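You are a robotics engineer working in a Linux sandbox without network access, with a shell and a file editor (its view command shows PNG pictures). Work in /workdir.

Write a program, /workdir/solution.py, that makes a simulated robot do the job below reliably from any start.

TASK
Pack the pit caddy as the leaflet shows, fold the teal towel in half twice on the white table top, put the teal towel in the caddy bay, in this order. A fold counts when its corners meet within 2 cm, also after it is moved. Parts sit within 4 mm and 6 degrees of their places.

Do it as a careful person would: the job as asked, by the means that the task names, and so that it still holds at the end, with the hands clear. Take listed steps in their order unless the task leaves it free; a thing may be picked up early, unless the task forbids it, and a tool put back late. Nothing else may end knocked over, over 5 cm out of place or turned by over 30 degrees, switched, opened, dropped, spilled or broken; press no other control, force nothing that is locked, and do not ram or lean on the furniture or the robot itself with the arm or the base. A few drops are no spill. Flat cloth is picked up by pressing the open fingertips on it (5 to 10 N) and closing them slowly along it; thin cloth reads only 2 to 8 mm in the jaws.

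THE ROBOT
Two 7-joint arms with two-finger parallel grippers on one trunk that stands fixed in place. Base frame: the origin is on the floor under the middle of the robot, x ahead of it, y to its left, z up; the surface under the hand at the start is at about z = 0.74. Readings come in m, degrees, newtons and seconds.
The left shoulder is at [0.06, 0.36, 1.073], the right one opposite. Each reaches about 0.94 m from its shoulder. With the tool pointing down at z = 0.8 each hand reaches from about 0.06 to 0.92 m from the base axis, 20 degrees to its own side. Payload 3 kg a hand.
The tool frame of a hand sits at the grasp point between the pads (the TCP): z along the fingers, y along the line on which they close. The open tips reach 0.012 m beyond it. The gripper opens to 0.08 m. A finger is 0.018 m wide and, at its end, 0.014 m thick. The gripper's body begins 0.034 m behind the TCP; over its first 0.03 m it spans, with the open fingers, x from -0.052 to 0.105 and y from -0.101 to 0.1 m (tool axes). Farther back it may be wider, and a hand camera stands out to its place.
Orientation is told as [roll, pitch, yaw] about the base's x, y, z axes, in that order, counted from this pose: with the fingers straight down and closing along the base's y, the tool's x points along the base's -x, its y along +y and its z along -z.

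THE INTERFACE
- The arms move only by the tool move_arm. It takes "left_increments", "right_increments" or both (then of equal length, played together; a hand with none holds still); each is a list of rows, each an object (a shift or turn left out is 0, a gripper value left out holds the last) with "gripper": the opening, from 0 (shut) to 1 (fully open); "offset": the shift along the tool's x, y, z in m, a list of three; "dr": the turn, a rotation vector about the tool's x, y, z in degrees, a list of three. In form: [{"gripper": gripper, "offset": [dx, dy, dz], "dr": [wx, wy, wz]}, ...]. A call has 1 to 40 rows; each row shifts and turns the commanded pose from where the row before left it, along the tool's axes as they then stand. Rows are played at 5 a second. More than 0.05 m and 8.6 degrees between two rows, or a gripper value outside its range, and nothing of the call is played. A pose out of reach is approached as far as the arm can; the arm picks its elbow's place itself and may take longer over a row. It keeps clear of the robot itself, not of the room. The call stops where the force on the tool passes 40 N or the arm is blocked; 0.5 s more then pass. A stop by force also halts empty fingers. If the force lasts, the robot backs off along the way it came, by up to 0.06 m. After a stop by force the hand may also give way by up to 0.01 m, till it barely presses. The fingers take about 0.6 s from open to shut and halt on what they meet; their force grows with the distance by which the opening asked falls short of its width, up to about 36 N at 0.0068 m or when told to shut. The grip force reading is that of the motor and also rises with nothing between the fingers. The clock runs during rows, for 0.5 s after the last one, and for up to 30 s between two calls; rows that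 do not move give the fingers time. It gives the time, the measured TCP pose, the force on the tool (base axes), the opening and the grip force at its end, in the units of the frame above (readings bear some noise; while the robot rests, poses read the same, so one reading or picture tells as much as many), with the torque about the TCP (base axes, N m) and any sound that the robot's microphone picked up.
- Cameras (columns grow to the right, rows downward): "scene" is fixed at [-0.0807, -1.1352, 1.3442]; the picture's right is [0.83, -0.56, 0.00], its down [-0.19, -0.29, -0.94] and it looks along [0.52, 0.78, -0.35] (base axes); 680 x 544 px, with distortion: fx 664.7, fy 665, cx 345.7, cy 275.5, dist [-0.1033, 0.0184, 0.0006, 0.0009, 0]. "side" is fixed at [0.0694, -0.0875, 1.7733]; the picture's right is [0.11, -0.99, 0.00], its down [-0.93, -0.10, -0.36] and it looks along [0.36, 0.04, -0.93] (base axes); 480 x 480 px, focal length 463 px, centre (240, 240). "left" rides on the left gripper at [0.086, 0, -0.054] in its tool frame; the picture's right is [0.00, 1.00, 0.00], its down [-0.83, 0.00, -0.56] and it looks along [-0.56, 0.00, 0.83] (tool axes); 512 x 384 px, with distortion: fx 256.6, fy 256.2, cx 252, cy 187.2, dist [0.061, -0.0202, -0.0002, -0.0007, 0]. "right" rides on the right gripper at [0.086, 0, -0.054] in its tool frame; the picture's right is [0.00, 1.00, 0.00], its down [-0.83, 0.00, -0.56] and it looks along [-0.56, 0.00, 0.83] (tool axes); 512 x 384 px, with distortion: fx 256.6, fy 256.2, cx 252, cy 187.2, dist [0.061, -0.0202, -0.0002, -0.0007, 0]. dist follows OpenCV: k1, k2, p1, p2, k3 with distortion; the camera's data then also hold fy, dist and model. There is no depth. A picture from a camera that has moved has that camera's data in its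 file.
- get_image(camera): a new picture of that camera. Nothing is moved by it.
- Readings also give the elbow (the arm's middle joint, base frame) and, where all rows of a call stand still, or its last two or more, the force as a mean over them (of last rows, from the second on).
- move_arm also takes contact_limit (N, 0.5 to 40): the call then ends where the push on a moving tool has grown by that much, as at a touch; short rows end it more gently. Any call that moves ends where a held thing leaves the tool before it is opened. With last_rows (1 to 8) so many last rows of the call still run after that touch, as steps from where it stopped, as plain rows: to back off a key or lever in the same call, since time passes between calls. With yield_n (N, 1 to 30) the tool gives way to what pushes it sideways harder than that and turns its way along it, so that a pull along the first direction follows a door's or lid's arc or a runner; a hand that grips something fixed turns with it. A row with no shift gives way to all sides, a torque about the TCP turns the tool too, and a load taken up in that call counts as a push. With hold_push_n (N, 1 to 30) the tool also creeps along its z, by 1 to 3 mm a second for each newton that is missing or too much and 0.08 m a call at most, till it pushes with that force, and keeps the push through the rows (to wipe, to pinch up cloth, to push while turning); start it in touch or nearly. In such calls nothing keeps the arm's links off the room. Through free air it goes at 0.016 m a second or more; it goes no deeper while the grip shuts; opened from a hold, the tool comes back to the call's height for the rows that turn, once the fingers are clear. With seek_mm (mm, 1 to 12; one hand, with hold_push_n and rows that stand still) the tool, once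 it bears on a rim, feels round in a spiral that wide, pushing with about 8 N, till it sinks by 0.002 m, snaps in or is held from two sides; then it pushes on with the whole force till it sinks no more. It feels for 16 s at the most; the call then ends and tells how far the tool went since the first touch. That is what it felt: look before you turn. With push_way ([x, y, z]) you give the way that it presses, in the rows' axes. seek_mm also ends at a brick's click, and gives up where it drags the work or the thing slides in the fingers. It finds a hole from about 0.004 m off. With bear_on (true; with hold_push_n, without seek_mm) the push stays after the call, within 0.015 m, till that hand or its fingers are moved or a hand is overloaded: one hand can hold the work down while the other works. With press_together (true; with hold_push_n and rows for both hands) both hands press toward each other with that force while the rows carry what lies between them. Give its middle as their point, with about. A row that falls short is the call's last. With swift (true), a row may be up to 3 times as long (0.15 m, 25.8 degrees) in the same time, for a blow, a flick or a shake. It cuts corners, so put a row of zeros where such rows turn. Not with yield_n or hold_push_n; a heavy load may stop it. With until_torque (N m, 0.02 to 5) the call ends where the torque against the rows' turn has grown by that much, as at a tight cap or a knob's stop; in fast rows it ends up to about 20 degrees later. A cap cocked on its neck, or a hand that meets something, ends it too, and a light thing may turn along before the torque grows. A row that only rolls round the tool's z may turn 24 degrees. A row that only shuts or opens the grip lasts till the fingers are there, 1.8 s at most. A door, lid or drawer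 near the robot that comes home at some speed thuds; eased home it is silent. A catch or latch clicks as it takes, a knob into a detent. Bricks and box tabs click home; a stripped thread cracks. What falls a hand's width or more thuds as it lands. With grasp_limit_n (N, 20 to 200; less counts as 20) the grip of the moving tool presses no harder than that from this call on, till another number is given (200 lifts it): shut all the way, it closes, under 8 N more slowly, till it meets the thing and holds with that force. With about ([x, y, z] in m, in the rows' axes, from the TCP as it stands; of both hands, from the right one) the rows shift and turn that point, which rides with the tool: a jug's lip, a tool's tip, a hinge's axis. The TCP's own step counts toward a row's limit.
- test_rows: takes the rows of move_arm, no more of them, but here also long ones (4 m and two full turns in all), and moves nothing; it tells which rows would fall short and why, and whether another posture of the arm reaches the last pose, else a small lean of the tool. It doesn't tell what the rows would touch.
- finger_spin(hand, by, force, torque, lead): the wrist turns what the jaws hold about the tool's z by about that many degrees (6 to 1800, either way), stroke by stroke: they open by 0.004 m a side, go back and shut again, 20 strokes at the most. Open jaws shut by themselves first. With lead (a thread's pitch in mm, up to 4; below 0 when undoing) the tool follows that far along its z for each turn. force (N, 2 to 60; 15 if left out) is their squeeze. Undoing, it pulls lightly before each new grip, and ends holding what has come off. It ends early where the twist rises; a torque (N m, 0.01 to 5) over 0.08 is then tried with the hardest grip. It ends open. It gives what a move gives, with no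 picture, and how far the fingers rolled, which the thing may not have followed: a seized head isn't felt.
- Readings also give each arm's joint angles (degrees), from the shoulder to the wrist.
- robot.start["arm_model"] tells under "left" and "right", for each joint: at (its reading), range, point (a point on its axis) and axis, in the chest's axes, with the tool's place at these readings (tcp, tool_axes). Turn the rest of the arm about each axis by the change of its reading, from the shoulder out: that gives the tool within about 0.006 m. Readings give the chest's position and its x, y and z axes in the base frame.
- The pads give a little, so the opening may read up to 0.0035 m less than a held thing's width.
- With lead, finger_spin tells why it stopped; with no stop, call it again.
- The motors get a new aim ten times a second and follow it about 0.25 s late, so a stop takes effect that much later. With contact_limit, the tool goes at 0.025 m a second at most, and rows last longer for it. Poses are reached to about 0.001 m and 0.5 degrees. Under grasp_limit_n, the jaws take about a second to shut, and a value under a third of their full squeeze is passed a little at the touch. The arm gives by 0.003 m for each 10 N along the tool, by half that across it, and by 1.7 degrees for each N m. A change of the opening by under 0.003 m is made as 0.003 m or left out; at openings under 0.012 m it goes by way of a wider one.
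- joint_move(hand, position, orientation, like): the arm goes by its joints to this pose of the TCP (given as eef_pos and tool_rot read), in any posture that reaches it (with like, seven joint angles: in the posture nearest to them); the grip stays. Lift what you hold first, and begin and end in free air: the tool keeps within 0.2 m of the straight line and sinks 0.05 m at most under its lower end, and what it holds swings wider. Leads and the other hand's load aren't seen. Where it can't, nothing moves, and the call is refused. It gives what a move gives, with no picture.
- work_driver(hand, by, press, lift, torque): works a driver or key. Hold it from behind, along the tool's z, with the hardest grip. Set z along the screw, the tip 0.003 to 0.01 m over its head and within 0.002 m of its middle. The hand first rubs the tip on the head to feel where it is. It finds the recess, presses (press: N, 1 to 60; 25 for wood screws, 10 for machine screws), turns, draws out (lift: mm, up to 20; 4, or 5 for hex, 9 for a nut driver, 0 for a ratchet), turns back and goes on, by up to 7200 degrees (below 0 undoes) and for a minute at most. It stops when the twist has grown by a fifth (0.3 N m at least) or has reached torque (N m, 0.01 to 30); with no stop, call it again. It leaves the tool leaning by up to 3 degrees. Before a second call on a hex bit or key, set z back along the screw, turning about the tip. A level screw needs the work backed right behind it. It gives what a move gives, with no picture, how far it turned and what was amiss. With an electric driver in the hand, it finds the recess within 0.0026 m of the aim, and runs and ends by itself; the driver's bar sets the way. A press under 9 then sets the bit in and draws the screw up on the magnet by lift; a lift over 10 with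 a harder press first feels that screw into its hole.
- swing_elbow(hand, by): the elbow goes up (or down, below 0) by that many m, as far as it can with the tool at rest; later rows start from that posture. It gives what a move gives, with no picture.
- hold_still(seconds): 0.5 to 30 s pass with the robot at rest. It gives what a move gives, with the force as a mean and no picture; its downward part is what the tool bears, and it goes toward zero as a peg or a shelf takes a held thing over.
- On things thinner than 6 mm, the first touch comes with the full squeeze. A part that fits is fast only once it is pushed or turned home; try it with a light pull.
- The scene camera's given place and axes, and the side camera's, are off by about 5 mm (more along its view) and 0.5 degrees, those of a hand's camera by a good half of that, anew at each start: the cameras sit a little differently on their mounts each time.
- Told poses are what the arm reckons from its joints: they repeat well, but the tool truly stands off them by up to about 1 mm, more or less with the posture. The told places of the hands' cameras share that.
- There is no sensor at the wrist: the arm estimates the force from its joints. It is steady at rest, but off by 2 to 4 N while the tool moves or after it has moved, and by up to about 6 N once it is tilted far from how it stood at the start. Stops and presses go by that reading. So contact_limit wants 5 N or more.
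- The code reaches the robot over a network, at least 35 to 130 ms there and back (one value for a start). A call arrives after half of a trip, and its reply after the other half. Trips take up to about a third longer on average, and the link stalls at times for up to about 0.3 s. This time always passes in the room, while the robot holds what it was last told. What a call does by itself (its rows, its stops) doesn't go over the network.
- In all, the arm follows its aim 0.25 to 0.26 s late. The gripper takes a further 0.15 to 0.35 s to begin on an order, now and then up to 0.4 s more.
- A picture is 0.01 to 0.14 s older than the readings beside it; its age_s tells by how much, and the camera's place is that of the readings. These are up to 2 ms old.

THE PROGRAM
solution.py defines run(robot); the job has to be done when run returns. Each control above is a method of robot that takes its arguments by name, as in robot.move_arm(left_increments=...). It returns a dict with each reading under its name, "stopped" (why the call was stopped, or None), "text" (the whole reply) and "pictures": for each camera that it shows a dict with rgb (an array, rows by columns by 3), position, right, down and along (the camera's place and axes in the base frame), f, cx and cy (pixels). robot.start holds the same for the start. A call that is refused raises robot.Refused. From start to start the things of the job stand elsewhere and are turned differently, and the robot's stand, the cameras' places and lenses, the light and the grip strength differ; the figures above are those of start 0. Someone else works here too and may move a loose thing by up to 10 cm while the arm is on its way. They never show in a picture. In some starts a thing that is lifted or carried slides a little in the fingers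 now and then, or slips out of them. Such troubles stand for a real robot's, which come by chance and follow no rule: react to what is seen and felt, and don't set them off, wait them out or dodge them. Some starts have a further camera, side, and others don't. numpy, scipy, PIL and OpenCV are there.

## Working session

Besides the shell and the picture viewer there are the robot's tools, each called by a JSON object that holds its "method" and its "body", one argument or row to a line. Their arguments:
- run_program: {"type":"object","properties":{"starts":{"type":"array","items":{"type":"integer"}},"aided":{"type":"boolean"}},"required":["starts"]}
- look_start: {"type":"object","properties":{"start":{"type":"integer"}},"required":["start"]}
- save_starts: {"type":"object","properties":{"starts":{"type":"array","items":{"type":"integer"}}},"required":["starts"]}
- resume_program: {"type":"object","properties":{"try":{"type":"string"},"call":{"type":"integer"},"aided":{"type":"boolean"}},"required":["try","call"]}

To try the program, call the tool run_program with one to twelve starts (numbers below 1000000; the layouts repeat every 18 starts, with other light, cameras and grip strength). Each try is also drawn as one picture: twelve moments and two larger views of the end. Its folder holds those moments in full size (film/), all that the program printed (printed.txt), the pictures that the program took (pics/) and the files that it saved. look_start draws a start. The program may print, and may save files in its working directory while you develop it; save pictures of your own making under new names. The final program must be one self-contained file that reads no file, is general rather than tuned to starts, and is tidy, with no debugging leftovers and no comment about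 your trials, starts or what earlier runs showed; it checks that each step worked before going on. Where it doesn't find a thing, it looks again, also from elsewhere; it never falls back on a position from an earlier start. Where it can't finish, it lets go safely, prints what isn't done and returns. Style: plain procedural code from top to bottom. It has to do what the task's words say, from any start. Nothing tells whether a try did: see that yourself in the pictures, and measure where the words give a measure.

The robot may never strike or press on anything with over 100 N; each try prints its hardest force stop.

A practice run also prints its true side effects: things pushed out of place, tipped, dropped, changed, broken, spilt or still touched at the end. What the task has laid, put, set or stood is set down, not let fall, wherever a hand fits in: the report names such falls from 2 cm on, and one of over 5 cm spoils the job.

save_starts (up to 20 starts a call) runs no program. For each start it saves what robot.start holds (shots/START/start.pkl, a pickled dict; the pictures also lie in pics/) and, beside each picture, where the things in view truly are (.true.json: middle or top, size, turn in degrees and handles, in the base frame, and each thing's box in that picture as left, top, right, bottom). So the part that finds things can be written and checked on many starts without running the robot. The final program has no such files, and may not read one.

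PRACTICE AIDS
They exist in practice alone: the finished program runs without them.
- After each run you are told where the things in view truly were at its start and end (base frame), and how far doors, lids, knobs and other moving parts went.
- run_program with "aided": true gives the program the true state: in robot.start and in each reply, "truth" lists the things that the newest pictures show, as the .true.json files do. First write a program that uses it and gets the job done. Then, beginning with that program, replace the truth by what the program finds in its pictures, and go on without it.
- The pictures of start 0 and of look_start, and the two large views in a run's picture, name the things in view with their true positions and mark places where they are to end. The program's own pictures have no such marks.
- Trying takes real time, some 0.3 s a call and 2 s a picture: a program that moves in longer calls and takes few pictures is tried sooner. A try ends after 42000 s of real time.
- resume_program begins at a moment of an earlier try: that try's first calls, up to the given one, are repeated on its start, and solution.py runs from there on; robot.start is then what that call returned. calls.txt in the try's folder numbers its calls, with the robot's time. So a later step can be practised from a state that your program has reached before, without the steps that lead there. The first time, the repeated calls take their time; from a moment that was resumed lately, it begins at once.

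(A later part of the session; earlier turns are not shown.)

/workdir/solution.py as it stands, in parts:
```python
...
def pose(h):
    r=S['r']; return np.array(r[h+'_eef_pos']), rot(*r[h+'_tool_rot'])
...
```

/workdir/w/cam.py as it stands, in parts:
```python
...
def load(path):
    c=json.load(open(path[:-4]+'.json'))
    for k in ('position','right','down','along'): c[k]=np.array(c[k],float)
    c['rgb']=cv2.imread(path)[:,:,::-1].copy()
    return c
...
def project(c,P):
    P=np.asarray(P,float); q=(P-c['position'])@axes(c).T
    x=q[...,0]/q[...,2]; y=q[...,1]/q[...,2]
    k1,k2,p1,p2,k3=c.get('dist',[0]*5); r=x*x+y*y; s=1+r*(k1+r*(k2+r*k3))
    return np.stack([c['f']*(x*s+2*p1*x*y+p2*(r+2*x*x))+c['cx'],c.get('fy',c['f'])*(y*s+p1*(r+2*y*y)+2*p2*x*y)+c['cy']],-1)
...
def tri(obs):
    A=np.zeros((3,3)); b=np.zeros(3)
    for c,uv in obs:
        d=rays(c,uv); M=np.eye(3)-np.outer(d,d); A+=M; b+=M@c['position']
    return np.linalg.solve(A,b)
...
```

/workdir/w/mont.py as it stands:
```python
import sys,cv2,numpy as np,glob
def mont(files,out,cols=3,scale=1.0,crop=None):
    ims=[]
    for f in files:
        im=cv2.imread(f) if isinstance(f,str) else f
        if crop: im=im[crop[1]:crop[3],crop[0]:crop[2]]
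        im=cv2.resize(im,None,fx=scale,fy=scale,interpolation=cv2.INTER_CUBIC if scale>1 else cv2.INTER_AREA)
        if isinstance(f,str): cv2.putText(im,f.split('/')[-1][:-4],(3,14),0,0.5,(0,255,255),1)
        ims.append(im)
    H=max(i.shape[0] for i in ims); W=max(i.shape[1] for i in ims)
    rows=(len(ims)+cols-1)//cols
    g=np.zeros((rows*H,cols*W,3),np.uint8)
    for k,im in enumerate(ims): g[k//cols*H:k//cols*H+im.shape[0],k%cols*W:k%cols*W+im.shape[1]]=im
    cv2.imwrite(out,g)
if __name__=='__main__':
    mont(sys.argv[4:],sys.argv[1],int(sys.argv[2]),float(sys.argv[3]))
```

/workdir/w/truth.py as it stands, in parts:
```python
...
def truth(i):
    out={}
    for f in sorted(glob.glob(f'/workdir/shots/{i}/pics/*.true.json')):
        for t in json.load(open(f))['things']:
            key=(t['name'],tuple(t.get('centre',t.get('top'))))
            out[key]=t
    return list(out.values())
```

```bash
cd /workdir; d=$(ls -d runs/*|tail -1); cut -c1-420 $d/printed.txt | grep -v '^right_\|^chest'; ls $d/pics/*.png
```

```text
go left [0.45 0.1  1.  ] -> [0.4501, 0.0999, 1.0] [0.0, -0.2, 0.1] None 1.8 [19.1, -8.4, 14.5, 139.3, 2.7, 48.7, 31.8] [0.8, -2.0, -2.2] 0.08 0.93
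2.6 [0.4503, 0.0999, 0.9999] [0.0, -0.1, 0.1]
3.4 [0.4503, 0.0999, 0.9999] [0.0, -0.1, 0.1]
4.2 [0.4503, 0.0999, 0.9999] [0.0, -0.1, 0.1]
go left [0.45 0.1  1.  ] -> [0.4503, 0.0999, 0.9999] [0.0, -0.1, 0.1] None 5.0 [19.1, -8.4, 14.5, 139.2, 2.8, 48.8, 31.7] [0.7, -1.9, -2.2] 0.08 0.38
go left [0.45 0.1  1.  ] -> [0.4493, 0.1005, 0.9998] [0.0, -0.1, 0.1] None 6.0 [19.1, -8.5, 14.5, 139.4, 2.8, 48.8, 31.7] [0.9, -1.5, -2.0] 0.08 0.72
go left [0.45 0.1  1.  ] -> [0.4503, 0.0997, 0.9999] [0.2, 0.3, -0.4] None 6.8 [19.1, -8.1, 14.5, 138.8, 2.6, 49.5, 31.3] [-0.1, -1.8, -1.8] 0.08 0.42
7.7 [0.4503, 0.0997, 0.9999] [0.2, 0.3, -0.4]
8.6 [0.4505, 0.1001, 1.0003] [0.2, 0.3, -0.4]
9.4 [0.4508, 0.101, 1.0004] [0.2, 0.3, -0.4]
10.2 [0.4498, 0.1016, 1.0003] [0.2, 0.3, -0.4]
11.1 [0.4499, 0.1016, 1.0004] [0.2, 0.3, -0.4]
11.9 [0.4506, 0.1025, 1.0003] [0.2, 0.3, -0.4]
13.3 [0.4509, 0.2024, 1.0002] [-0.1, 0.3, -0.5]
14.7 [0.4501, 0.1023, 1.0005] [0.1, 0.3, -0.4]
16.1 [0.4507, 0.2029, 1.0002] [-0.1, 0.3, -0.5]
17.5 [0.4502, 0.1026, 1.0006] [0.1, 0.3, -0.4]
18.9 [0.4507, 0.2034, 1.0005] [-0.1, 0.3, -0.5]
20.3 [0.4508, 0.1026, 0.9999] [0.1, 0.3, -0.4]
{'stopped': None, 'text': 'every row is in reach', 'every row is in reach': '', 'pictures': {}}
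{'stopped': None, 'text': 'every row is in reach', 'every row is in reach': '', 'pictures': {}}
{'stopped': None, 'text': 'left hand would fall short: row 9, 10, 11, 12 (row 9: the arm is stretched; short by 0.019 m and 1.0 degrees; no clear posture reaches the last pose from here)', 'left hand would fall short': 'row 9, 10, 11, 12 (row 9: the arm is stretched; short by 0.019 m and 1.0 degrees; no clear posture reaches the last pose from here)', 'pictures': {}}
{'stopped': None, 'text': 'every row is in reach', 'every row is in reach': '', 'pictures': {}}
t: 22.7
left_eef_pos: [0.5507, 0.2705, 0.9497]
left_tool_rot: [0.3, 38.2, 90.2]
left_force: [-0.8, -4.4, -2.2]
left_torque: [0.13, -0.21, 0.2]
left_gripper_width: 0.08
left_gripper_force: 0.0
left_joint angles: [2.2, 4.5, -1.9, 134.8, 50.5, 53.5, 54.5]
left_elbow: [0.167, 0.3591, 1.382]
go left [0.55 0.27 0.95] -> [0.5499, 0.2693, 0.9499] [-0.2, 37.7, 89.8] None 23.5 [2.4, 4.1, -1.8, 135.2, 50.3, 52.9, 54.6] [-1.0, -3.1, -2.2] 0.08 0.63
go left [0.55 0.27 0.9 ] -> [0.5493, 0.2702, 0.9006] [-0.2, 37.8, 89.7] None 24.5 [2.3, 10.3, -1.1, 135.1, 54.7, 48.9, 48.5] [0.1, -2.7, -1.2] 0.08 0.48
go left [0.55 0.27 0.88] -> [0.5502, 0.27, 0.8798] [0.1, 38.3, 90.4] None 25.4 [2.1, 13.3, -0.8, 134.6, 57.1, 47.7, 46.1] [0.0, -3.4, -1.3] 0.08 0.42
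go left [0.55 0.3  0.88] -> [0.55, 0.2995, 0.8801] [0.1, 38.2, 89.9] None 26.4 [0.0, 13.4, -2.6, 134.1, 54.7, 50.1, 44.4] [-0.3, -4.6, -1.9] 0.08 0.42
go left [0.52 0.27 0.88] -> [0.5197, 0.2704, 0.8797] [-0.2, 37.8, 89.8] None 27.5 [2.3, 9.3, -0.5, 140.3, 58.2, 46.2, 44.2] [0.5, -1.4, -1.3] 0.08 0.5
go left [0.45 0.2  1.  ] -> [0.45, 0.1997, 1.0] [0.2, -0.1, 0.1] None 30.8 [12.2, -16.4, 10.2, 147.6, 3.5, 48.6, 19.8] [0.8, -0.9, -1.3] 0.08 1.38
go left [ 0.401 -0.104  0.9  ] -> [0.4021, -0.104, 0.9021] [-0.3, -0.1, 0.0] None 34.0 [29.6, 19.7, 24.3, 121.5, -12.1, 40.8, 61.8] [0.9, -1.7, -0.6] 0.08 1.44
go left [ 0.401 -0.104  0.9  ] -> [0.4, -0.1052, 0.8994] [0.3, 37.9, 90.2] None 37.9 [9.2, 21.9, 47.5, 131.8, 69.2, 7.7, 73.2] [-0.3, -1.6, -2.4] 0.08 1.94
go left [ 0.401 -0.104  0.8  ] -> [0.4015, -0.1039, 0.7997] [0.2, 37.8, 90.2] None 39.3 [-0.9, 52.8, 60.3, 123.7, 75.7, -14.1, 47.1] [0.4, -2.1, -1.3] 0.08 0.66
go left [ 0.401 -0.104  0.766] -> [0.4, -0.1047, 0.7659] [-0.2, 38.1, 90.0] None 41.4 [-3.9, 64.6, 63.1, 122.7, 65.9, -22.0, 47.5] [-0.7, -1.6, -0.3] 0.08 0.93
t: 43.2
left_eef_pos: [0.4002, -0.1046, 0.7661]
left_tool_rot: [-0.2, 38.1, 89.9]
left_force: [-0.6, -1.7, -0.4]
left_mean force: [-0.63, -1.66, -0.5]
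left_torque: [0.18, -0.05, 0.2]
left_gripper_width: 0.0563
left_gripper_force: 36.7
left_joint angles: [-3.9, 64.6, 63.1, 122.7, 65.9, -22.0, 47.5]
left_elbow: [0.3659, 0.3069, 1.175]
left joints allow a turn about the tool's z of: [360.0, -90.0]
go left [ 0.401 -0.104  0.9  ] -> [0.4008, -0.1018, 0.8998] [-0.2, 38.0, 89.9] None 44.6 [8.3, 21.8, 48.3, 132.1, 70.5, 7.6, 71.6] [0.2, -2.6, -2.2] 0.0563 1.3
[{'name': 'white dish wheel', 'centre': [0.4, -0.102, 0.886], 'size': [0.058, 0.057, 0.025], 'yaw': -164.0, 'tilt': 0, 'foot_top_z': [0.874, 0.899]}, {'name': 'white dish wheel', 'centre': [0.381, -0.009, 0.752], 'size': [0.058, 0.057, 0.025], 'yaw': -73.0, 'tilt': 0, 'foot_top_z': [0.74, 0.765]}, {'name': 'white dish wheel', 'centre': [0.522, -0.069, 0.752], 'size': [0.058, 0.057, 0.025], 'yaw': 60.0, 'tilt': 0, 'fo
go left [0.55  0.268 0.9  ] -> [0.551, 0.2663, 0.8995] [0.1, 38.0, 90.0] None 47.3 [-23.5, 11.7, 25.5, 135.4, 50.0, 45.3, 51.8] [-1.5, -2.5, -1.8] 0.0563 2.56
[{'name': 'white dish wheel', 'centre': [0.55, 0.267, 0.886], 'size': [0.058, 0.057, 0.025], 'yaw': -164.0, 'tilt': 1, 'foot_top_z': [0.873, 0.899]}, {'name': 'white dish wheel', 'centre': [0.381, -0.009, 0.752], 'size': [0.058, 0.057, 0.025], 'yaw': -73.0, 'tilt': 0, 'foot_top_z': [0.74, 0.765]}, {'name': 'white dish wheel', 'centre': [0.522, -0.069, 0.752], 'size': [0.058, 0.057, 0.025], 'yaw': 60.0, 'tilt': 0, 'fo
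go right [ 0.45 -0.    0.92] -> [0.4492, 0.0003, 0.919] [0.1, 0.0, 60.1] None 50.6 [20.7, 10.6, 22.0, 130.8, -6.0, 39.6, -13.0] [0.2, -1.7, 1.8] 0.08 2.41
runs/003_start0/pics/000_left.png
runs/003_start0/pics/000_right.png
runs/003_start0/pics/000_scene.png
runs/003_start0/pics/000_side.png
runs/003_start0/pics/031_left.png
runs/003_start0/pics/033_left.png
runs/003_start0/pics/035_left.png
runs/003_start0/pics/037_left.png
runs/003_start0/pics/038_scene.png
runs/003_start0/pics/045_left.png
runs/003_start0/pics/047_left.png
runs/003_start0/pics/051_left.png
runs/003_start0/pics/053_left.png
runs/003_start0/pics/054_scene.png
runs/003_start0/pics/056_right.png
```

```bash
cd /workdir; d=runs/003_start0/pics; python3 w/mont.py w/a.png 3 1.2 $d/033_left.png $d/035_left.png $d/037_left.png $d/045_left.png $d/047_left.png $d/051_left.png $d/053_left.png $d/056_right.png
```

```text
(no output)
```

View /workdir/w/a.png

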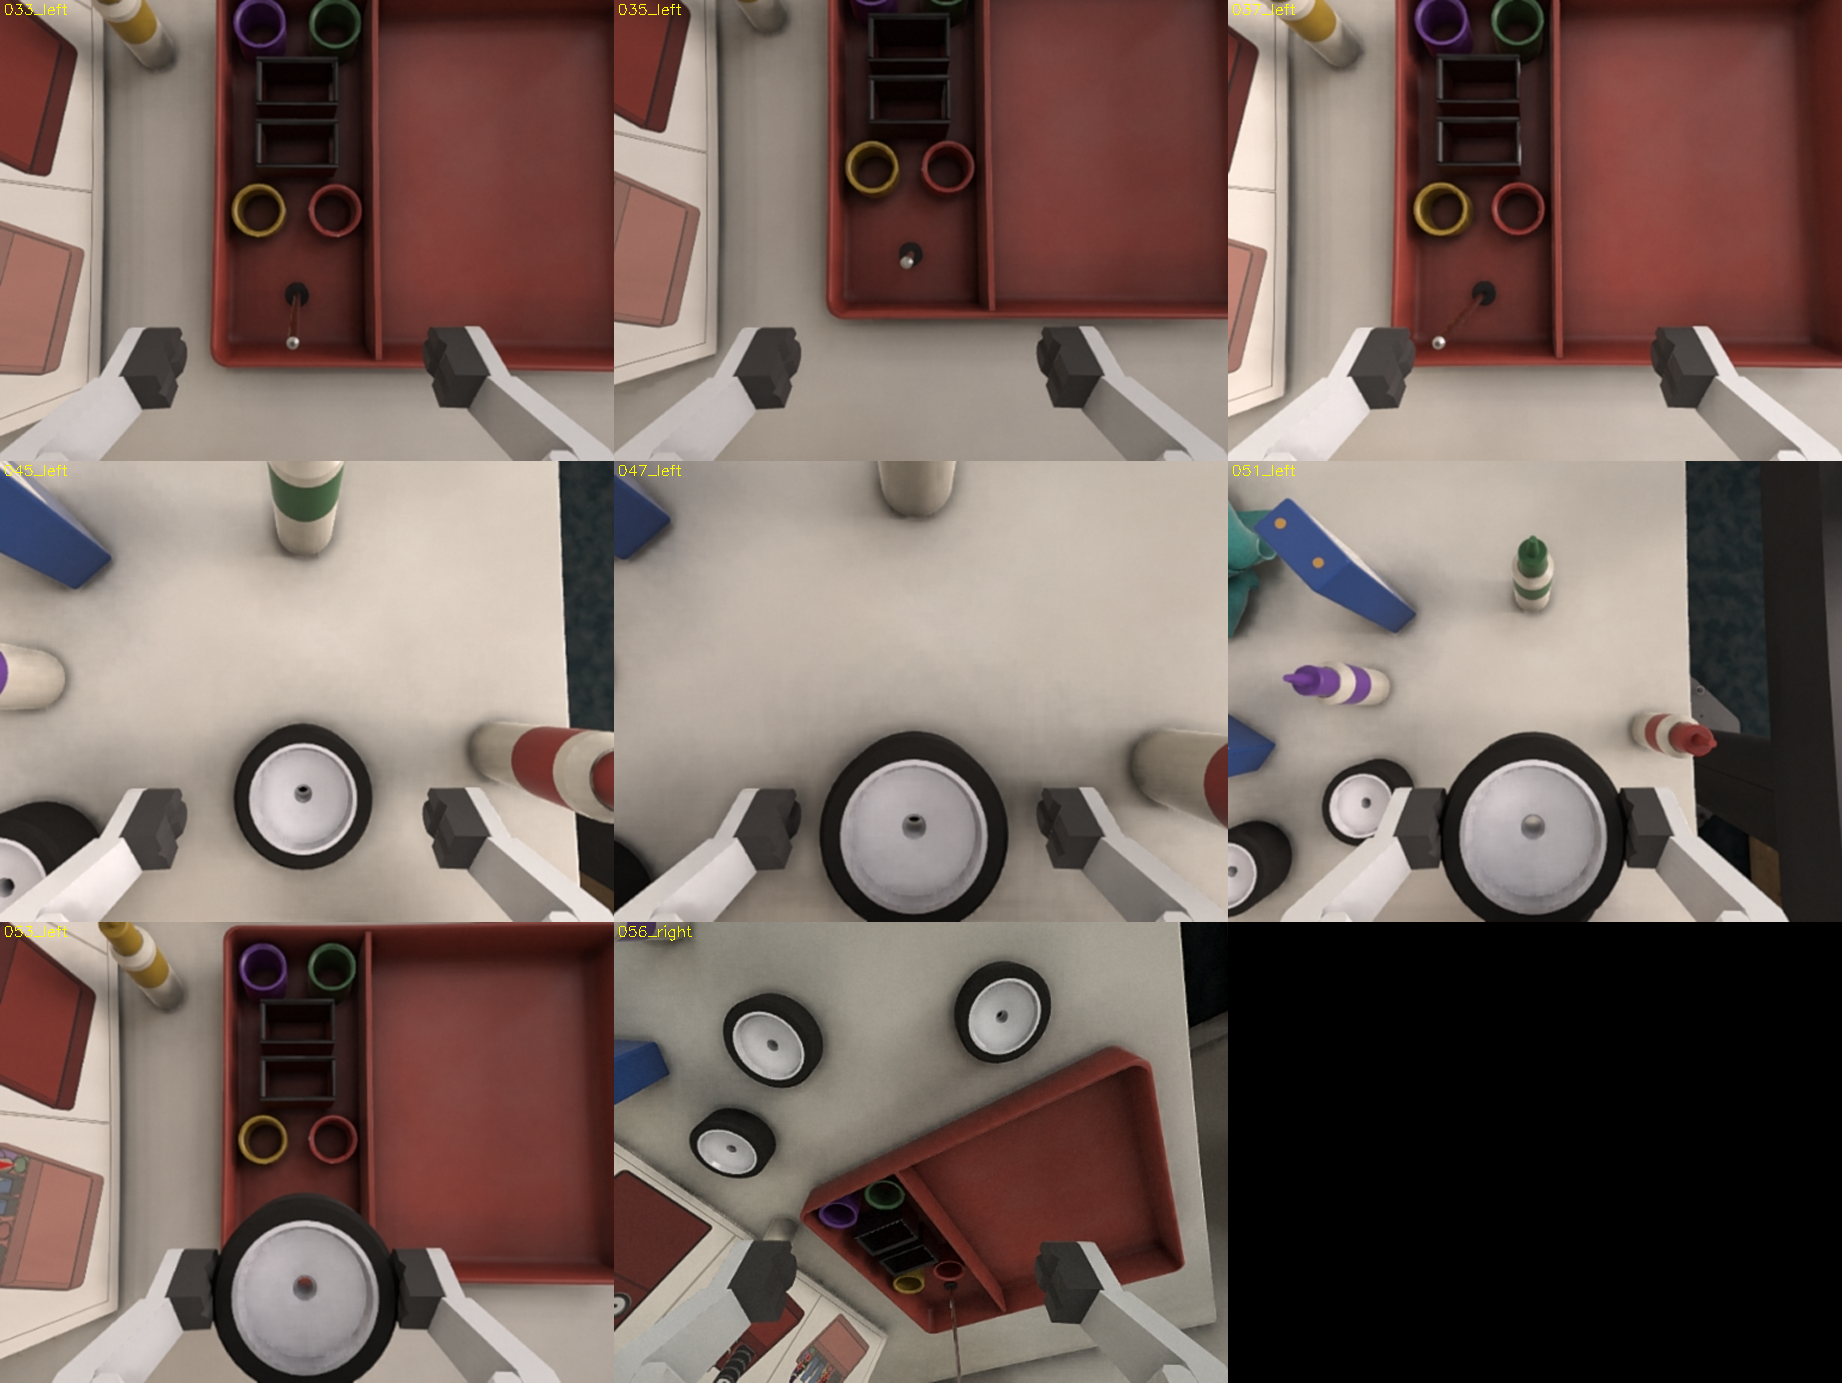

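```bash
cd /workdir; python3 - <<'E'
import sys; sys.path.insert(0,'w')
from cam import *; from mont import *; from truth import *
def plane(c,o,a,b,na,nb,res):
    P=np.array(o)+np.arange(nb)[:,None,None]*res*np.array(b)+np.arange(na)[None,:,None]*res*np.array(a)
    uv=project(c,P).astype(np.float32); return cv2.remap(c['rgb'],uv[...,0],uv[...,1],cv2.INTER_CUBIC)[:,:,::-1].copy()
ims=[]
for i in (0,1,4,5,6,7,10,11,14,15,16,17):
    t=[t for t in truth(i) if t['name']=='leaflet'][0]
    best=None
    c=load(f'shots/{i}/pics/000_scene.png') if i not in (6,7,14,16) else load(f'shots/{i}/pics/000_side.png')
    a=np.radians(t['yaw']); r=np.array([np.cos(a),np.sin(a),0]); f=np.array([-np.sin(a),np.cos(a),0])
    o=np.array(t['centre']); o[2]=0.74
    up=f*0.185+np.array([0,0,0.265]); up/=np.linalg.norm(up)
    ims.append(plane(c,o-f*0.0965-r*0.22+up*0.34,r,-up,440,350,0.001))
mont(ims,'w/a.png',4,1)
ims=[]
for f,p in (('002_start0/pics/013_left',(0.663,0.083)),('002_start0/pics/028_left',(0.663,0.083)),('002_start0/pics/037_right',(0.53,-0.155)),('002_start0/pics/037_right',(0.4,-0.232)),('003_start0/pics/051_left',(0.53,-0.155))):
    c=load('runs/'+f+'.png'); d=np.array([p[0],p[1],0])-c['position']; d[2]=0; d/=np.linalg.norm(d); r=np.array([d[1],-d[0],0])
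    im=plane(c,np.array([p[0],p[1],0.84])-r*0.025,r,[0,0,-1],300,780,1/6000)
    for k in range(0,11): cv2.line(im,(0,k*60),(40,k*60),(0,0,255),1); cv2.putText(im,str(100-k*10),(42,k*60+5),0,0.4,(0,0,255))
    for k in range(5): cv2.line(im,(30+k*60,0),(30+k*60,20),(0,0,255),1)
    ims.append(im)
mont(ims,'w/b.png',5,1)
d='runs/003_start0/pics/'
print('post tip',tri([(load(d+'033_left.png'),(292.5/1.2,342.5/1.2)),(load(d+'035_left.png'),((906.5-614)/1.2,262/1.2)),(load(d+'037_left.png'),((1438.5-1228)/1.2,342.5/1.2))]))
print('post foot',tri([(load(d+'033_left.png'),(297/1.2,294/1.2)),(load(d+'035_left.png'),((910.5-614)/1.2,254/1.2)),(load(d+'037_left.png'),((1484-1228)/1.2,293/1.2))]))
print('yellow',tri([(load(d+'033_left.png'),(258.5/1.2,210/1.2)),(load(d+'035_left.png'),((872-614)/1.2,167/1.2)),(load(d+'037_left.png'),((1440.5-1228)/1.2,208.5/1.2))]))
print('red',tri([(load(d+'033_left.png'),(335/1.2,210/1.2)),(load(d+'035_left.png'),((948-614)/1.2,167/1.2)),(load(d+'037_left.png'),((1517.5-1228)/1.2,208.5/1.2))]))
E
```

```text
post tip [0.55443102 0.27132112 0.85720564]
post foot [0.55498805 0.27103088 0.74394068]
yellow [0.58086009 0.21109967 0.7685488 ]
red [0.52904447 0.21091155 0.76771707]
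```

View /workdir/w/a.png

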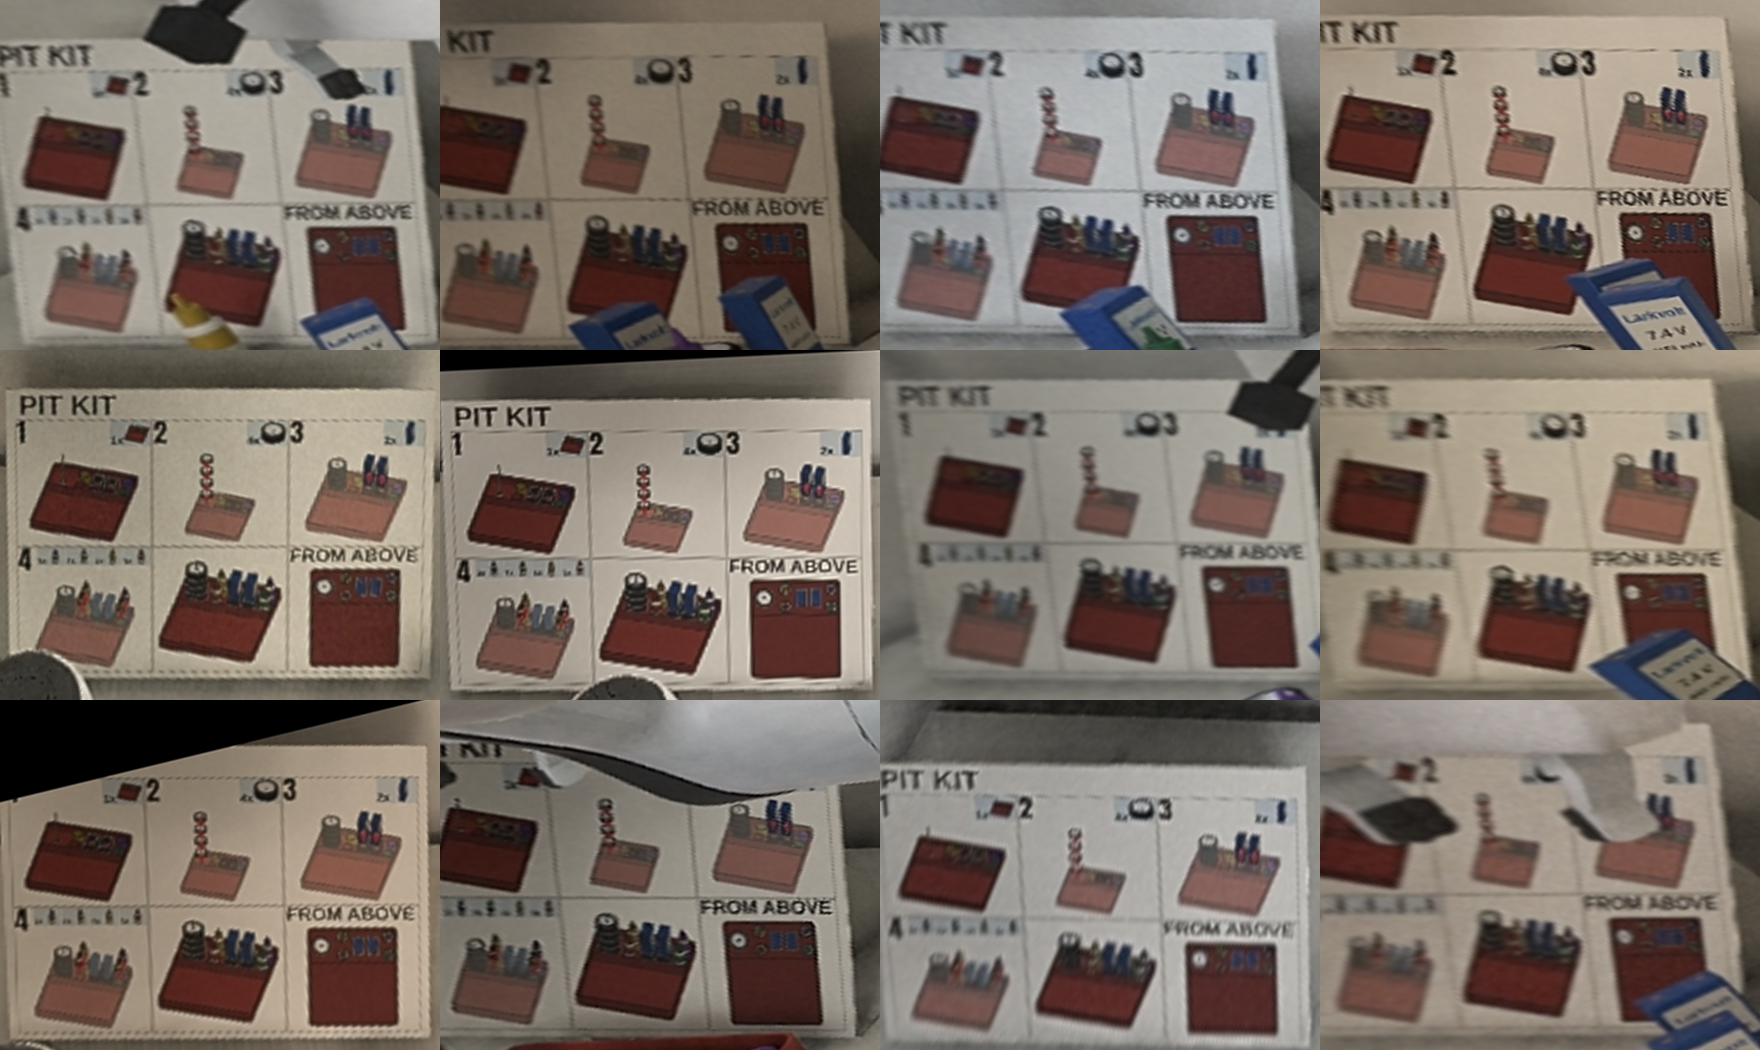

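View /workdir/w/b.png

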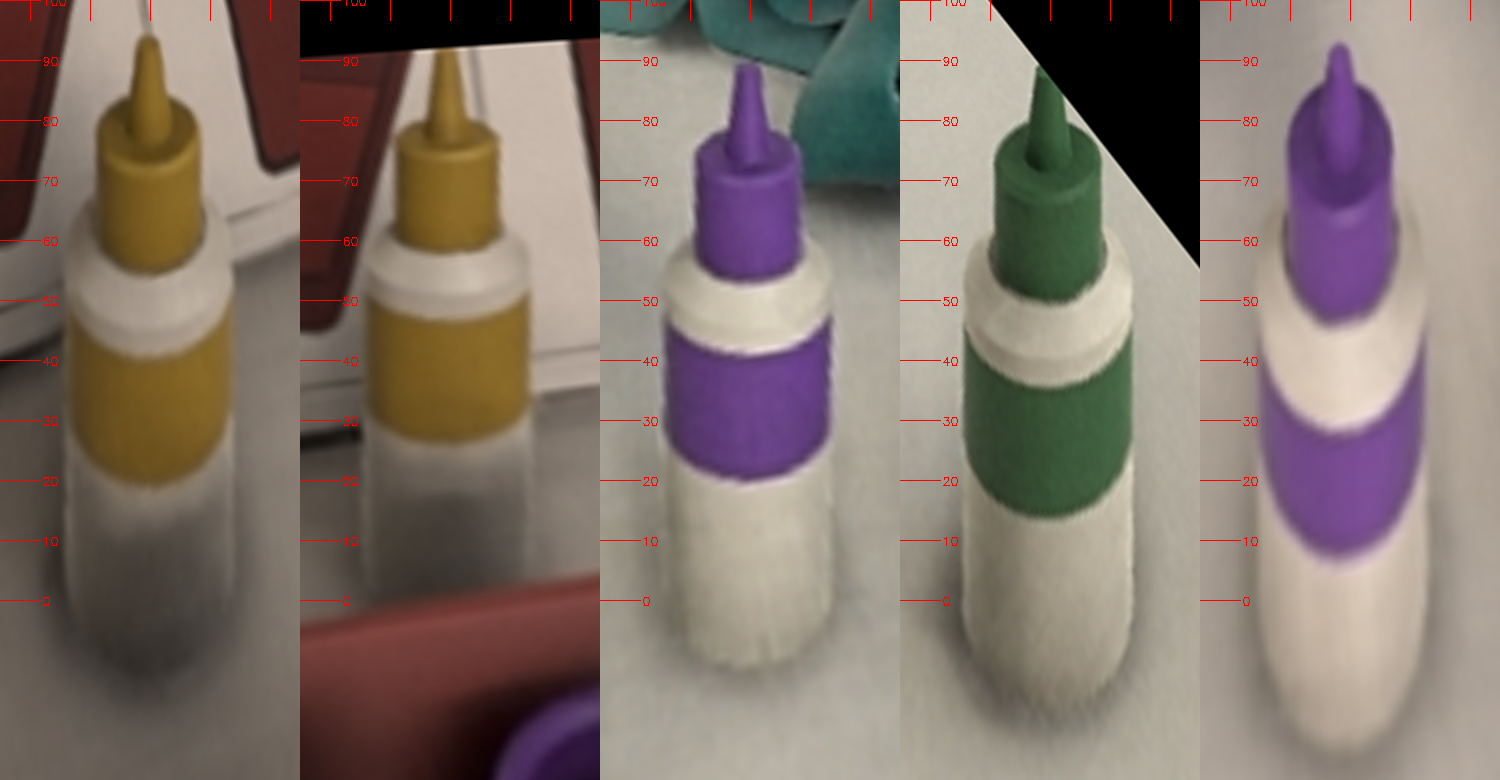

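```bash
cd /workdir
python3 - <<'E'
import sys; sys.path.insert(0,'w')
from cam import *; from mont import *
ims=[]
for i,h in ((0,'right'),(1,'right'),(3,'right'),(8,'left'),(9,'right'),(12,'right')):
    c=load(f'shots/{i}/pics/000_{h}.png'); print(c['f'],c['cx'],c['cy'],c['dist'])
    im=np.hstack([c['rgb'][250:350,70:180],c['rgb'][250:350,330:440]])[:,:,::-1]
    ims.append(cv2.resize(im,None,fx=4,fy=4,interpolation=cv2.INTER_CUBIC))
mont(ims,'w/a.png',2,1)
E
```

```text
256.6 252.0 187.2 [0.061, -0.0202, -0.0002, -0.0007, 0]
256.6 252.0 187.2 [0.061, -0.0202, -0.0002, -0.0007, 0]
256.6 252.0 187.2 [0.061, -0.0202, -0.0002, -0.0007, 0]
256.6 252.0 187.2 [0.061, -0.0202, -0.0002, -0.0007, 0]
256.6 252.0 187.2 [0.061, -0.0202, -0.0002, -0.0007, 0]
256.6 252.0 187.2 [0.061, -0.0202, -0.0002, -0.0007, 0]
```

View /workdir/w/a.png

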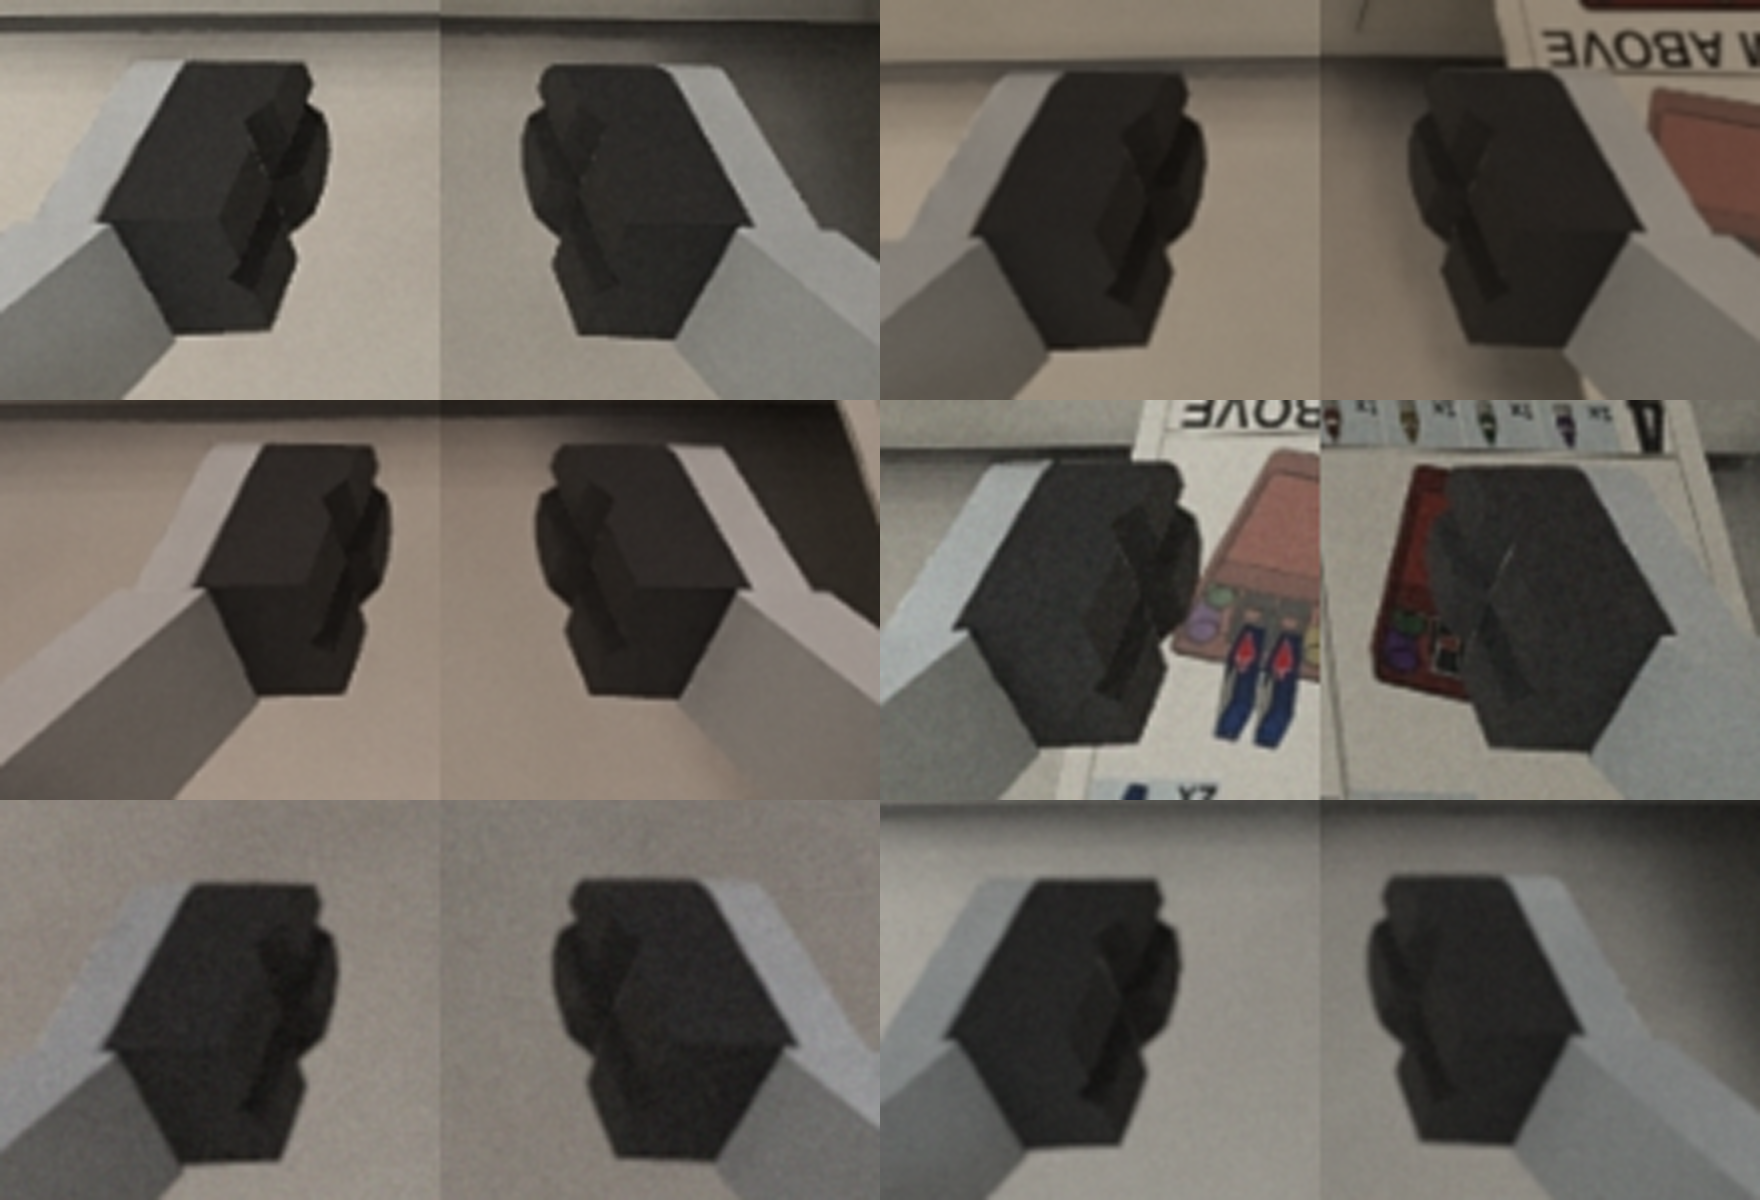

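```bash
cd /workdir; mkdir -p src; cat > src/a_base.py <<'E'
"""Pack the pit caddy, fold the teal towel twice and lay it in the caddy's bay.

Lengths are in metres and angles in degrees, in the robot's base frame. A pose is
[x, y, z, roll, pitch, yaw]. Heights of things are counted from the table top.
"""
import cv2
import numpy as np
from scipy import ndimage
from scipy.spatial.transform import Rotation

HANDS = ("left", "right")
UP = np.array([0.0, 0.0, 1.0])
TOOL_DOWN = np.diag([-1.0, 1.0, -1.0])

state = {}


# ---------------------------------------------------------------- geometry

def unit(v):
    v = np.asarray(v, float)
    return v / np.maximum(np.linalg.norm(v, axis=-1, keepdims=True), 1e-9)


def wrap(angle, period=360.0):
    return (angle + period / 2) % period - period / 2


def heading(v):
    return float(np.degrees(np.arctan2(v[1], v[0])))


def direction(angle):
    return np.array([np.cos(np.radians(angle)), np.sin(np.radians(angle))])


def turn(yaw, pitch=0.0, roll=0.0):
    return Rotation.from_euler("xyz", [roll, pitch, yaw], degrees=True).as_matrix()


def tool_axes(pose):
    return turn(pose[5], pose[4], pose[3]) @ TOOL_DOWN


def segment(a, b, count):
    return np.linspace(np.asarray(a, float), np.asarray(b, float), count)


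def arc(radius, height, first=0.0, last=360.0, count=40):
    angles = np.radians(np.linspace(first, last, count, endpoint=last - first < 360))
    return np.c_[radius * np.cos(angles), radius * np.sin(angles), np.full(count, height)]


def lattice(*ranges):
    """All combinations of the given values, one to a row."""
    return np.stack(np.meshgrid(*ranges, indexing="ij"), -1).reshape(-1, len(ranges))
E
cat > src/b_cam.py <<'E'


# ---------------------------------------------------------------- cameras

def make_view(picture, mount=None):
    """A picture with its camera; mount corrects the told place of a hand's camera."""
    axes = unit([picture["right"], picture["down"], picture["along"]])
    view = {"at": np.array(picture["position"], float), "axes": axes, "raw": picture["rgb"],
            "focal": np.array([picture["f"], picture.get("fy", picture["f"])], float),
            "centre": np.array([picture["cx"], picture["cy"]], float),
            "dist": np.array(picture.get("dist", np.zeros(5)), float), "maps": {}}
    if mount is not None:
        view.update(remounted(view, mount))
    rgb = picture["rgb"].astype(np.float32)
    some = rgb[::4, ::4].reshape(-1, 3)
    pale = some[np.ptp(some, axis=1) < 0.36 * some.max(axis=1)]
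    pale = pale[pale.sum(axis=1) >= np.percentile(pale.sum(axis=1), 50)]
    view["rgb"] = rgb / np.maximum(np.median(pale, axis=0), 1.0)
    return view


def remounted(view, mount):
    """The camera shifted and turned along its own axes."""
    twist = Rotation.from_rotvec(mount[3:], degrees=True).as_matrix()
    return {**view, "at": view["at"] + mount[:3] @ view["axes"], "axes": twist.T @ view["axes"]}


def project(view, points):
    local = (np.asarray(points, float) - view["at"]) @ view["axes"].T
    flat = local[..., :2] / np.maximum(local[..., 2:], 1e-3)
    flat = np.clip(flat, -1.5, 1.5)
    x, y = flat[..., 0], flat[..., 1]
    k1, k2, p1, p2, k3 = view["dist"]
    r2 = x * x + y * y
    gain = 1 + r2 * (k1 + r2 * (k2 + r2 * k3))
    bent = np.stack([x * gain + 2 * p1 * x * y + p2 * (r2 + 2 * x * x),
                     y * gain + 2 * p2 * x * y + p1 * (r2 + 2 * y * y)], -1)
    return bent * view["focal"] + view["centre"]


def sight_lines(view, pixels):
    pixels = np.asarray(pixels, float)
    flat = ((pixels - view["centre"]) / view["focal"]).reshape(-1, 1, 2)
    flat = cv2.undistortPoints(flat, np.eye(3), view["dist"]).reshape(-1, 2)
    return unit(np.c_[flat, np.ones(len(flat))] @ view["axes"]).reshape(pixels.shape[:-1] + (3,))


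def on_level(view, pixels, z):
    lines = sight_lines(view, pixels)
    return view["at"] + lines * (z - view["at"][2]) / np.minimum(lines[..., 2:], -0.05)


def sample(image, pixels):
    """Picture values between pixels; NaN outside the picture."""
    return ndimage.map_coordinates(image, [pixels[..., 1], pixels[..., 0]], order=1, cval=np.nan)


def ramp(value, low, high):
    return np.clip((value - low) / (high - low), 0.0, 1.0)


HUES = {"red": (0, 20), "yellow": (45, 17), "green": (130, 27), "teal": (176, 23),
        "blue": (220, 20), "purple": (272, 28)}


def layer(view, name):
    """How much each pixel looks like a colour, 'dark' or 'pale'; NaN where the fingers are."""
    maps, rgb = view["maps"], view["rgb"]
    if name in maps:
        return maps[name]
    if "hsv" not in maps:
        maps["hsv"] = cv2.cvtColor(cv2.GaussianBlur(rgb, (0, 0), 0.7), cv2.COLOR_RGB2HSV)
    hue, saturation, value = np.moveaxis(maps["hsv"], -1, 0)
    if name == "bright":
        result = rgb.mean(axis=2)
    elif name == "pale":
        result = rgb.min(axis=2)
    elif name == "dark":
        result = ramp(value, 0.42, 0.25) * ramp(saturation * value, 0.14, 0.08)
    else:
        middle, spread = HUES[name]
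        result = (ramp(np.abs(wrap(hue - middle)), spread * 1.3, spread * 0.8)
                  * ramp(saturation, 0.18, 0.38) * ramp(saturation * value, 0.03, 0.07))
    if "hidden" in view:
        result = np.where(view["hidden"], np.nan, result)
    maps[name] = result.astype(np.float32)
    return maps[name]


def fit_outline(views, outline, guess, leeway, reaches=(6, 4, 3, 2, 2)):
    """Fits a shape's parameters to the edges in the pictures.

    outline(parameters, view) lists the shape's edges as (pixels, a pixel on the side where
    the layer is higher, layer name, least step). Leeway is how far each parameter is expected
    to be off. Returns the parameters and the share of the visible outline that was met.
    """
    guess, leeway = np.array(guess, float), np.array(leeway, float)
    free = np.flatnonzero(leeway > 0)
    values, share = guess.copy(), 0.0

    def traced(parameters):
        return np.vstack([edge[0] for view in views for edge in outline(parameters, view)])

    for reach in reaches:
        steps = np.arange(-reach - 1, reach + 1.01, 0.25)
        normals, offsets, strengths = [], [], []
        for view in views:
            for pixels, high_side, name, least in outline(values, view):
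                normal = unit(np.gradient(pixels, axis=0))[:, ::-1] * [1, -1]
                normal *= np.sign(np.sum((high_side - pixels) * normal, axis=1, keepdims=True))
                profile = sample(layer(view, name), pixels[:, None] + steps[:, None] * normal[:, None])
                rise = profile[:, 8:] - profile[:, :-8]
                seen = np.isfinite(rise).all(axis=1)
                rise = np.nan_to_num(rise)
                peak = rise.max(axis=1, keepdims=True)
                near = np.abs(steps[4:-4] - steps[4:-4][rise.argmax(axis=1)][:, None]) <= 1.5
                weight = np.maximum(rise - 0.6 * peak, 0) * near + 1e-9
                normals.append(normal)
                offsets.append(weight @ steps[4:-4] / weight.sum(axis=1))
                strengths.append(np.where(seen, peak[:, 0] / least, np.nan))
        normals, offsets, strengths = map(np.concatenate, (normals, offsets, strengths))
        found = np.nan_to_num(strengths) >= 1
        if found.sum() < 8:
            return values, 0.0
        here = traced(values)
        slopes = np.stack([np.sum((traced(values + 0.01 * leeway * (np.arange(len(guess)) == k))
                                   - here) * normals, axis=1) / 0.01 for k in free], axis=1)
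        drift = (values - guess)[free] / leeway[free]
        change = np.zeros(len(free))
        for tolerance in np.geomspace(reach, 0.6, 6):
            weight = found / (1 + ((offsets - slopes @ change) / tolerance) ** 2) ** 2
            change = np.linalg.solve(slopes.T * weight @ slopes + np.eye(len(free)),
                                     slopes.T * weight @ offsets - drift)
        values[free] += change * leeway[free]
        met = found & (np.abs(offsets - slopes @ change) < 1.2)
        share = met.sum() / max(np.isfinite(strengths).sum(), 0.25 * len(met))
    return values, share
E
cat > w/padfit.py <<'E'
import pickle,sys
exec(open('src/a_base.py').read()+open('src/b_cam.py').read())
# pad edges: g=(front x, tip z, back x, base z, outer y front at tip, outer y front at base, outer y back1, outer y back2, inner y)
def pad_edges(g):
    E=[]
    for s in (-1,1):
        for a,b in (([g[0],.042,g[1]],[g[0],.047,g[1]]),([g[2],.042,g[3]],[g[2],.046,g[3]]),
                    ([g[0],g[4],.009],[g[0],g[5],-.005]),([.006,g[6],g[3]],[-.007,g[7],g[3]]),([-.004,g[8],g[3]],[-.008,g[8],g[3]])):
            E.append((segment(a,b,10)*[1,s,1],np.array([0,.044*s,0])))
    return E
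def outline_for(pose,g):
    R=tool_axes(pose)
    def outline(m,view):
        v=remounted(view,m)
        out=[]
        for P,c in pad_edges(g):
            px=project(v,pose[:3]+P@R.T); out.append((px,2*px-project(v,pose[:3]+c@R.T),'bright',0.08))
        return out
    return outline
data=[]
import glob
for f in sorted(glob.glob('shots/*/start.pkl')):
    s=pickle.load(open(f,'rb'))
    for h in HANDS:
        data.append((f,h,np.r_[s[h+'_eef_pos'],s[h+'_tool_rot']],make_view(s['pictures'][h])))
g=np.array([.0087,.0118,-.0087,-.0062,.0495,.0500,.0495,.049,.040])
def coarse(pose,v,g):
    ol=outline_for(pose,g); E=ol(np.zeros(6),v)
    R=tool_axes(pose); P=np.vstack([p for p,c in pad_edges(g)])@R.T+pose[:3]
    n=np.vstack([ (lambda t:t*np.sign(np.sum((hs-px)*t,axis=1,keepdims=True)))(unit(np.gradient(px,axis=0))[:,::-1]*[1,-1]) for px,hs,_,_ in E])
    G=lattice(*[np.arange(-.008,.0081,.001)]*2,np.arange(-.012,.0121,.0015))
    px=project(v,P[None]-(G@v['axes'])[:,None]); L=np.log(layer(v,'bright')+.05)
    sc=np.nanmean(np.clip(sample(L,px+2*n)-sample(L,px-2*n),-.7,.7),axis=1)
    return np.r_[G[sc.argmax()],0,0,0]
M=[coarse(p,v,g) for f,h,p,v in data]
for it in range(4):
    sh=[]
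    for k,(f,h,p,v) in enumerate(data):
        M[k],s=fit_outline([v],outline_for(p,g),M[k]*[1,1,1,0,0,1],[.003,.003,.004,0,0,.4],(4,3,2,2)); sh.append(s)
    A=np.array(M); print(np.round(A.mean(0)*[1e3,1e3,1e3,1,1,1],2),np.round(A.std(0)*[1e3,1e3,1e3,1,1,1],2),np.round(np.sort(sh)[[0,1,2,len(sh)//2]],2))
    A=A-A.mean(0)
    views=[{**remounted(v,A[k]),'pose':p} for k,(f,h,p,v) in enumerate(data)]
    g,s=fit_outline(views,lambda gg,view:outline_for(view['pose'],gg)(np.zeros(6),view),g,[.001]*9,(6,4,3,2,2)); print(np.round(g,5).tolist(),s)
    M=list(A)
ims=[]
for k in (0,3,7,16,19,25):
    f,h,p,v=data[k]; m,s=fit_outline([v],outline_for(p,g),M[k],[.003,.003,.004,0,0,.4]); print(f,h,np.round(m*[1e3,1e3,1e3,1,1,1],2),s)
    im=cv2.resize(v['raw'][:,:,::-1],None,fx=4,fy=4,interpolation=cv2.INTER_CUBIC)
    for px,_,_,_ in outline_for(p,g)(m,v):
        for q in px: cv2.circle(im,tuple(np.round(q*4+1.5).astype(int)),1,(0,0,255),-1)
    ims.append(np.hstack([im[1000:1400,280:720],im[1000:1400,1320:1760]]))
sys.path.insert(0,'w'); from mont import mont; mont(ims,'w/a.png',2,.7)
E
python3 w/padfit.py
```

```text
[-0.74 -0.38 -1.5   0.    0.   -0.01] [2.86 2.57 4.15 0.   0.   0.22] [0.37 0.4  0.44 0.55]
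[0.00705, 0.01046, -0.00887, -0.00575, 0.04939, 0.05132, 0.04912, 0.04909, 0.04536] 0.505
[-0.63 -0.38 -1.06  0.    0.   -0.02] [2.41 2.18 3.93 0.   0.   0.26] [0.31 0.35 0.47 0.66]
[0.00662, 0.01082, -0.00957, -0.00536, 0.05005, 0.05002, 0.04942, 0.0494, 0.04817] 0.6147222222222222
[-0.55  0.45  0.92  0.    0.   -0.02] [1.92 2.12 3.55 0.   0.   0.23] [0.67 0.67 0.68 0.78]
[0.0068, 0.01078, -0.00883, -0.00571, 0.05105, 0.04961, 0.04891, 0.04889, 0.04782] 0.6636111111111112
[-0.16  0.01  0.02  0.    0.   -0.01] [1.96 2.15 3.62 0.   0.   0.22] [0.59 0.59 0.59 0.7 ]
[0.0069, 0.0107, -0.00878, -0.00574, 0.04992, 0.04989, 0.0478, 0.04776, 0.04776] 0.6830555555555555
shots/0/start.pkl left [-0.13 -2.36  1.    0.    0.    0.19] 0.89
shots/1/start.pkl right [-0.15 -0.72  2.81  0.    0.    0.17] 0.82
shots/11/start.pkl right [ 1.25 -0.82 -4.96  0.    0.   -0.05] 0.98
shots/16/start.pkl left [-5.41 -0.38 -3.56  0.    0.   -0.12] 0.89
shots/17/start.pkl right [-2.81 -0.95 -1.68  0.    0.    0.03] 0.98
shots/4/start.pkl right [0.24 0.43 8.54 0.   0.   0.03] 0.98
```

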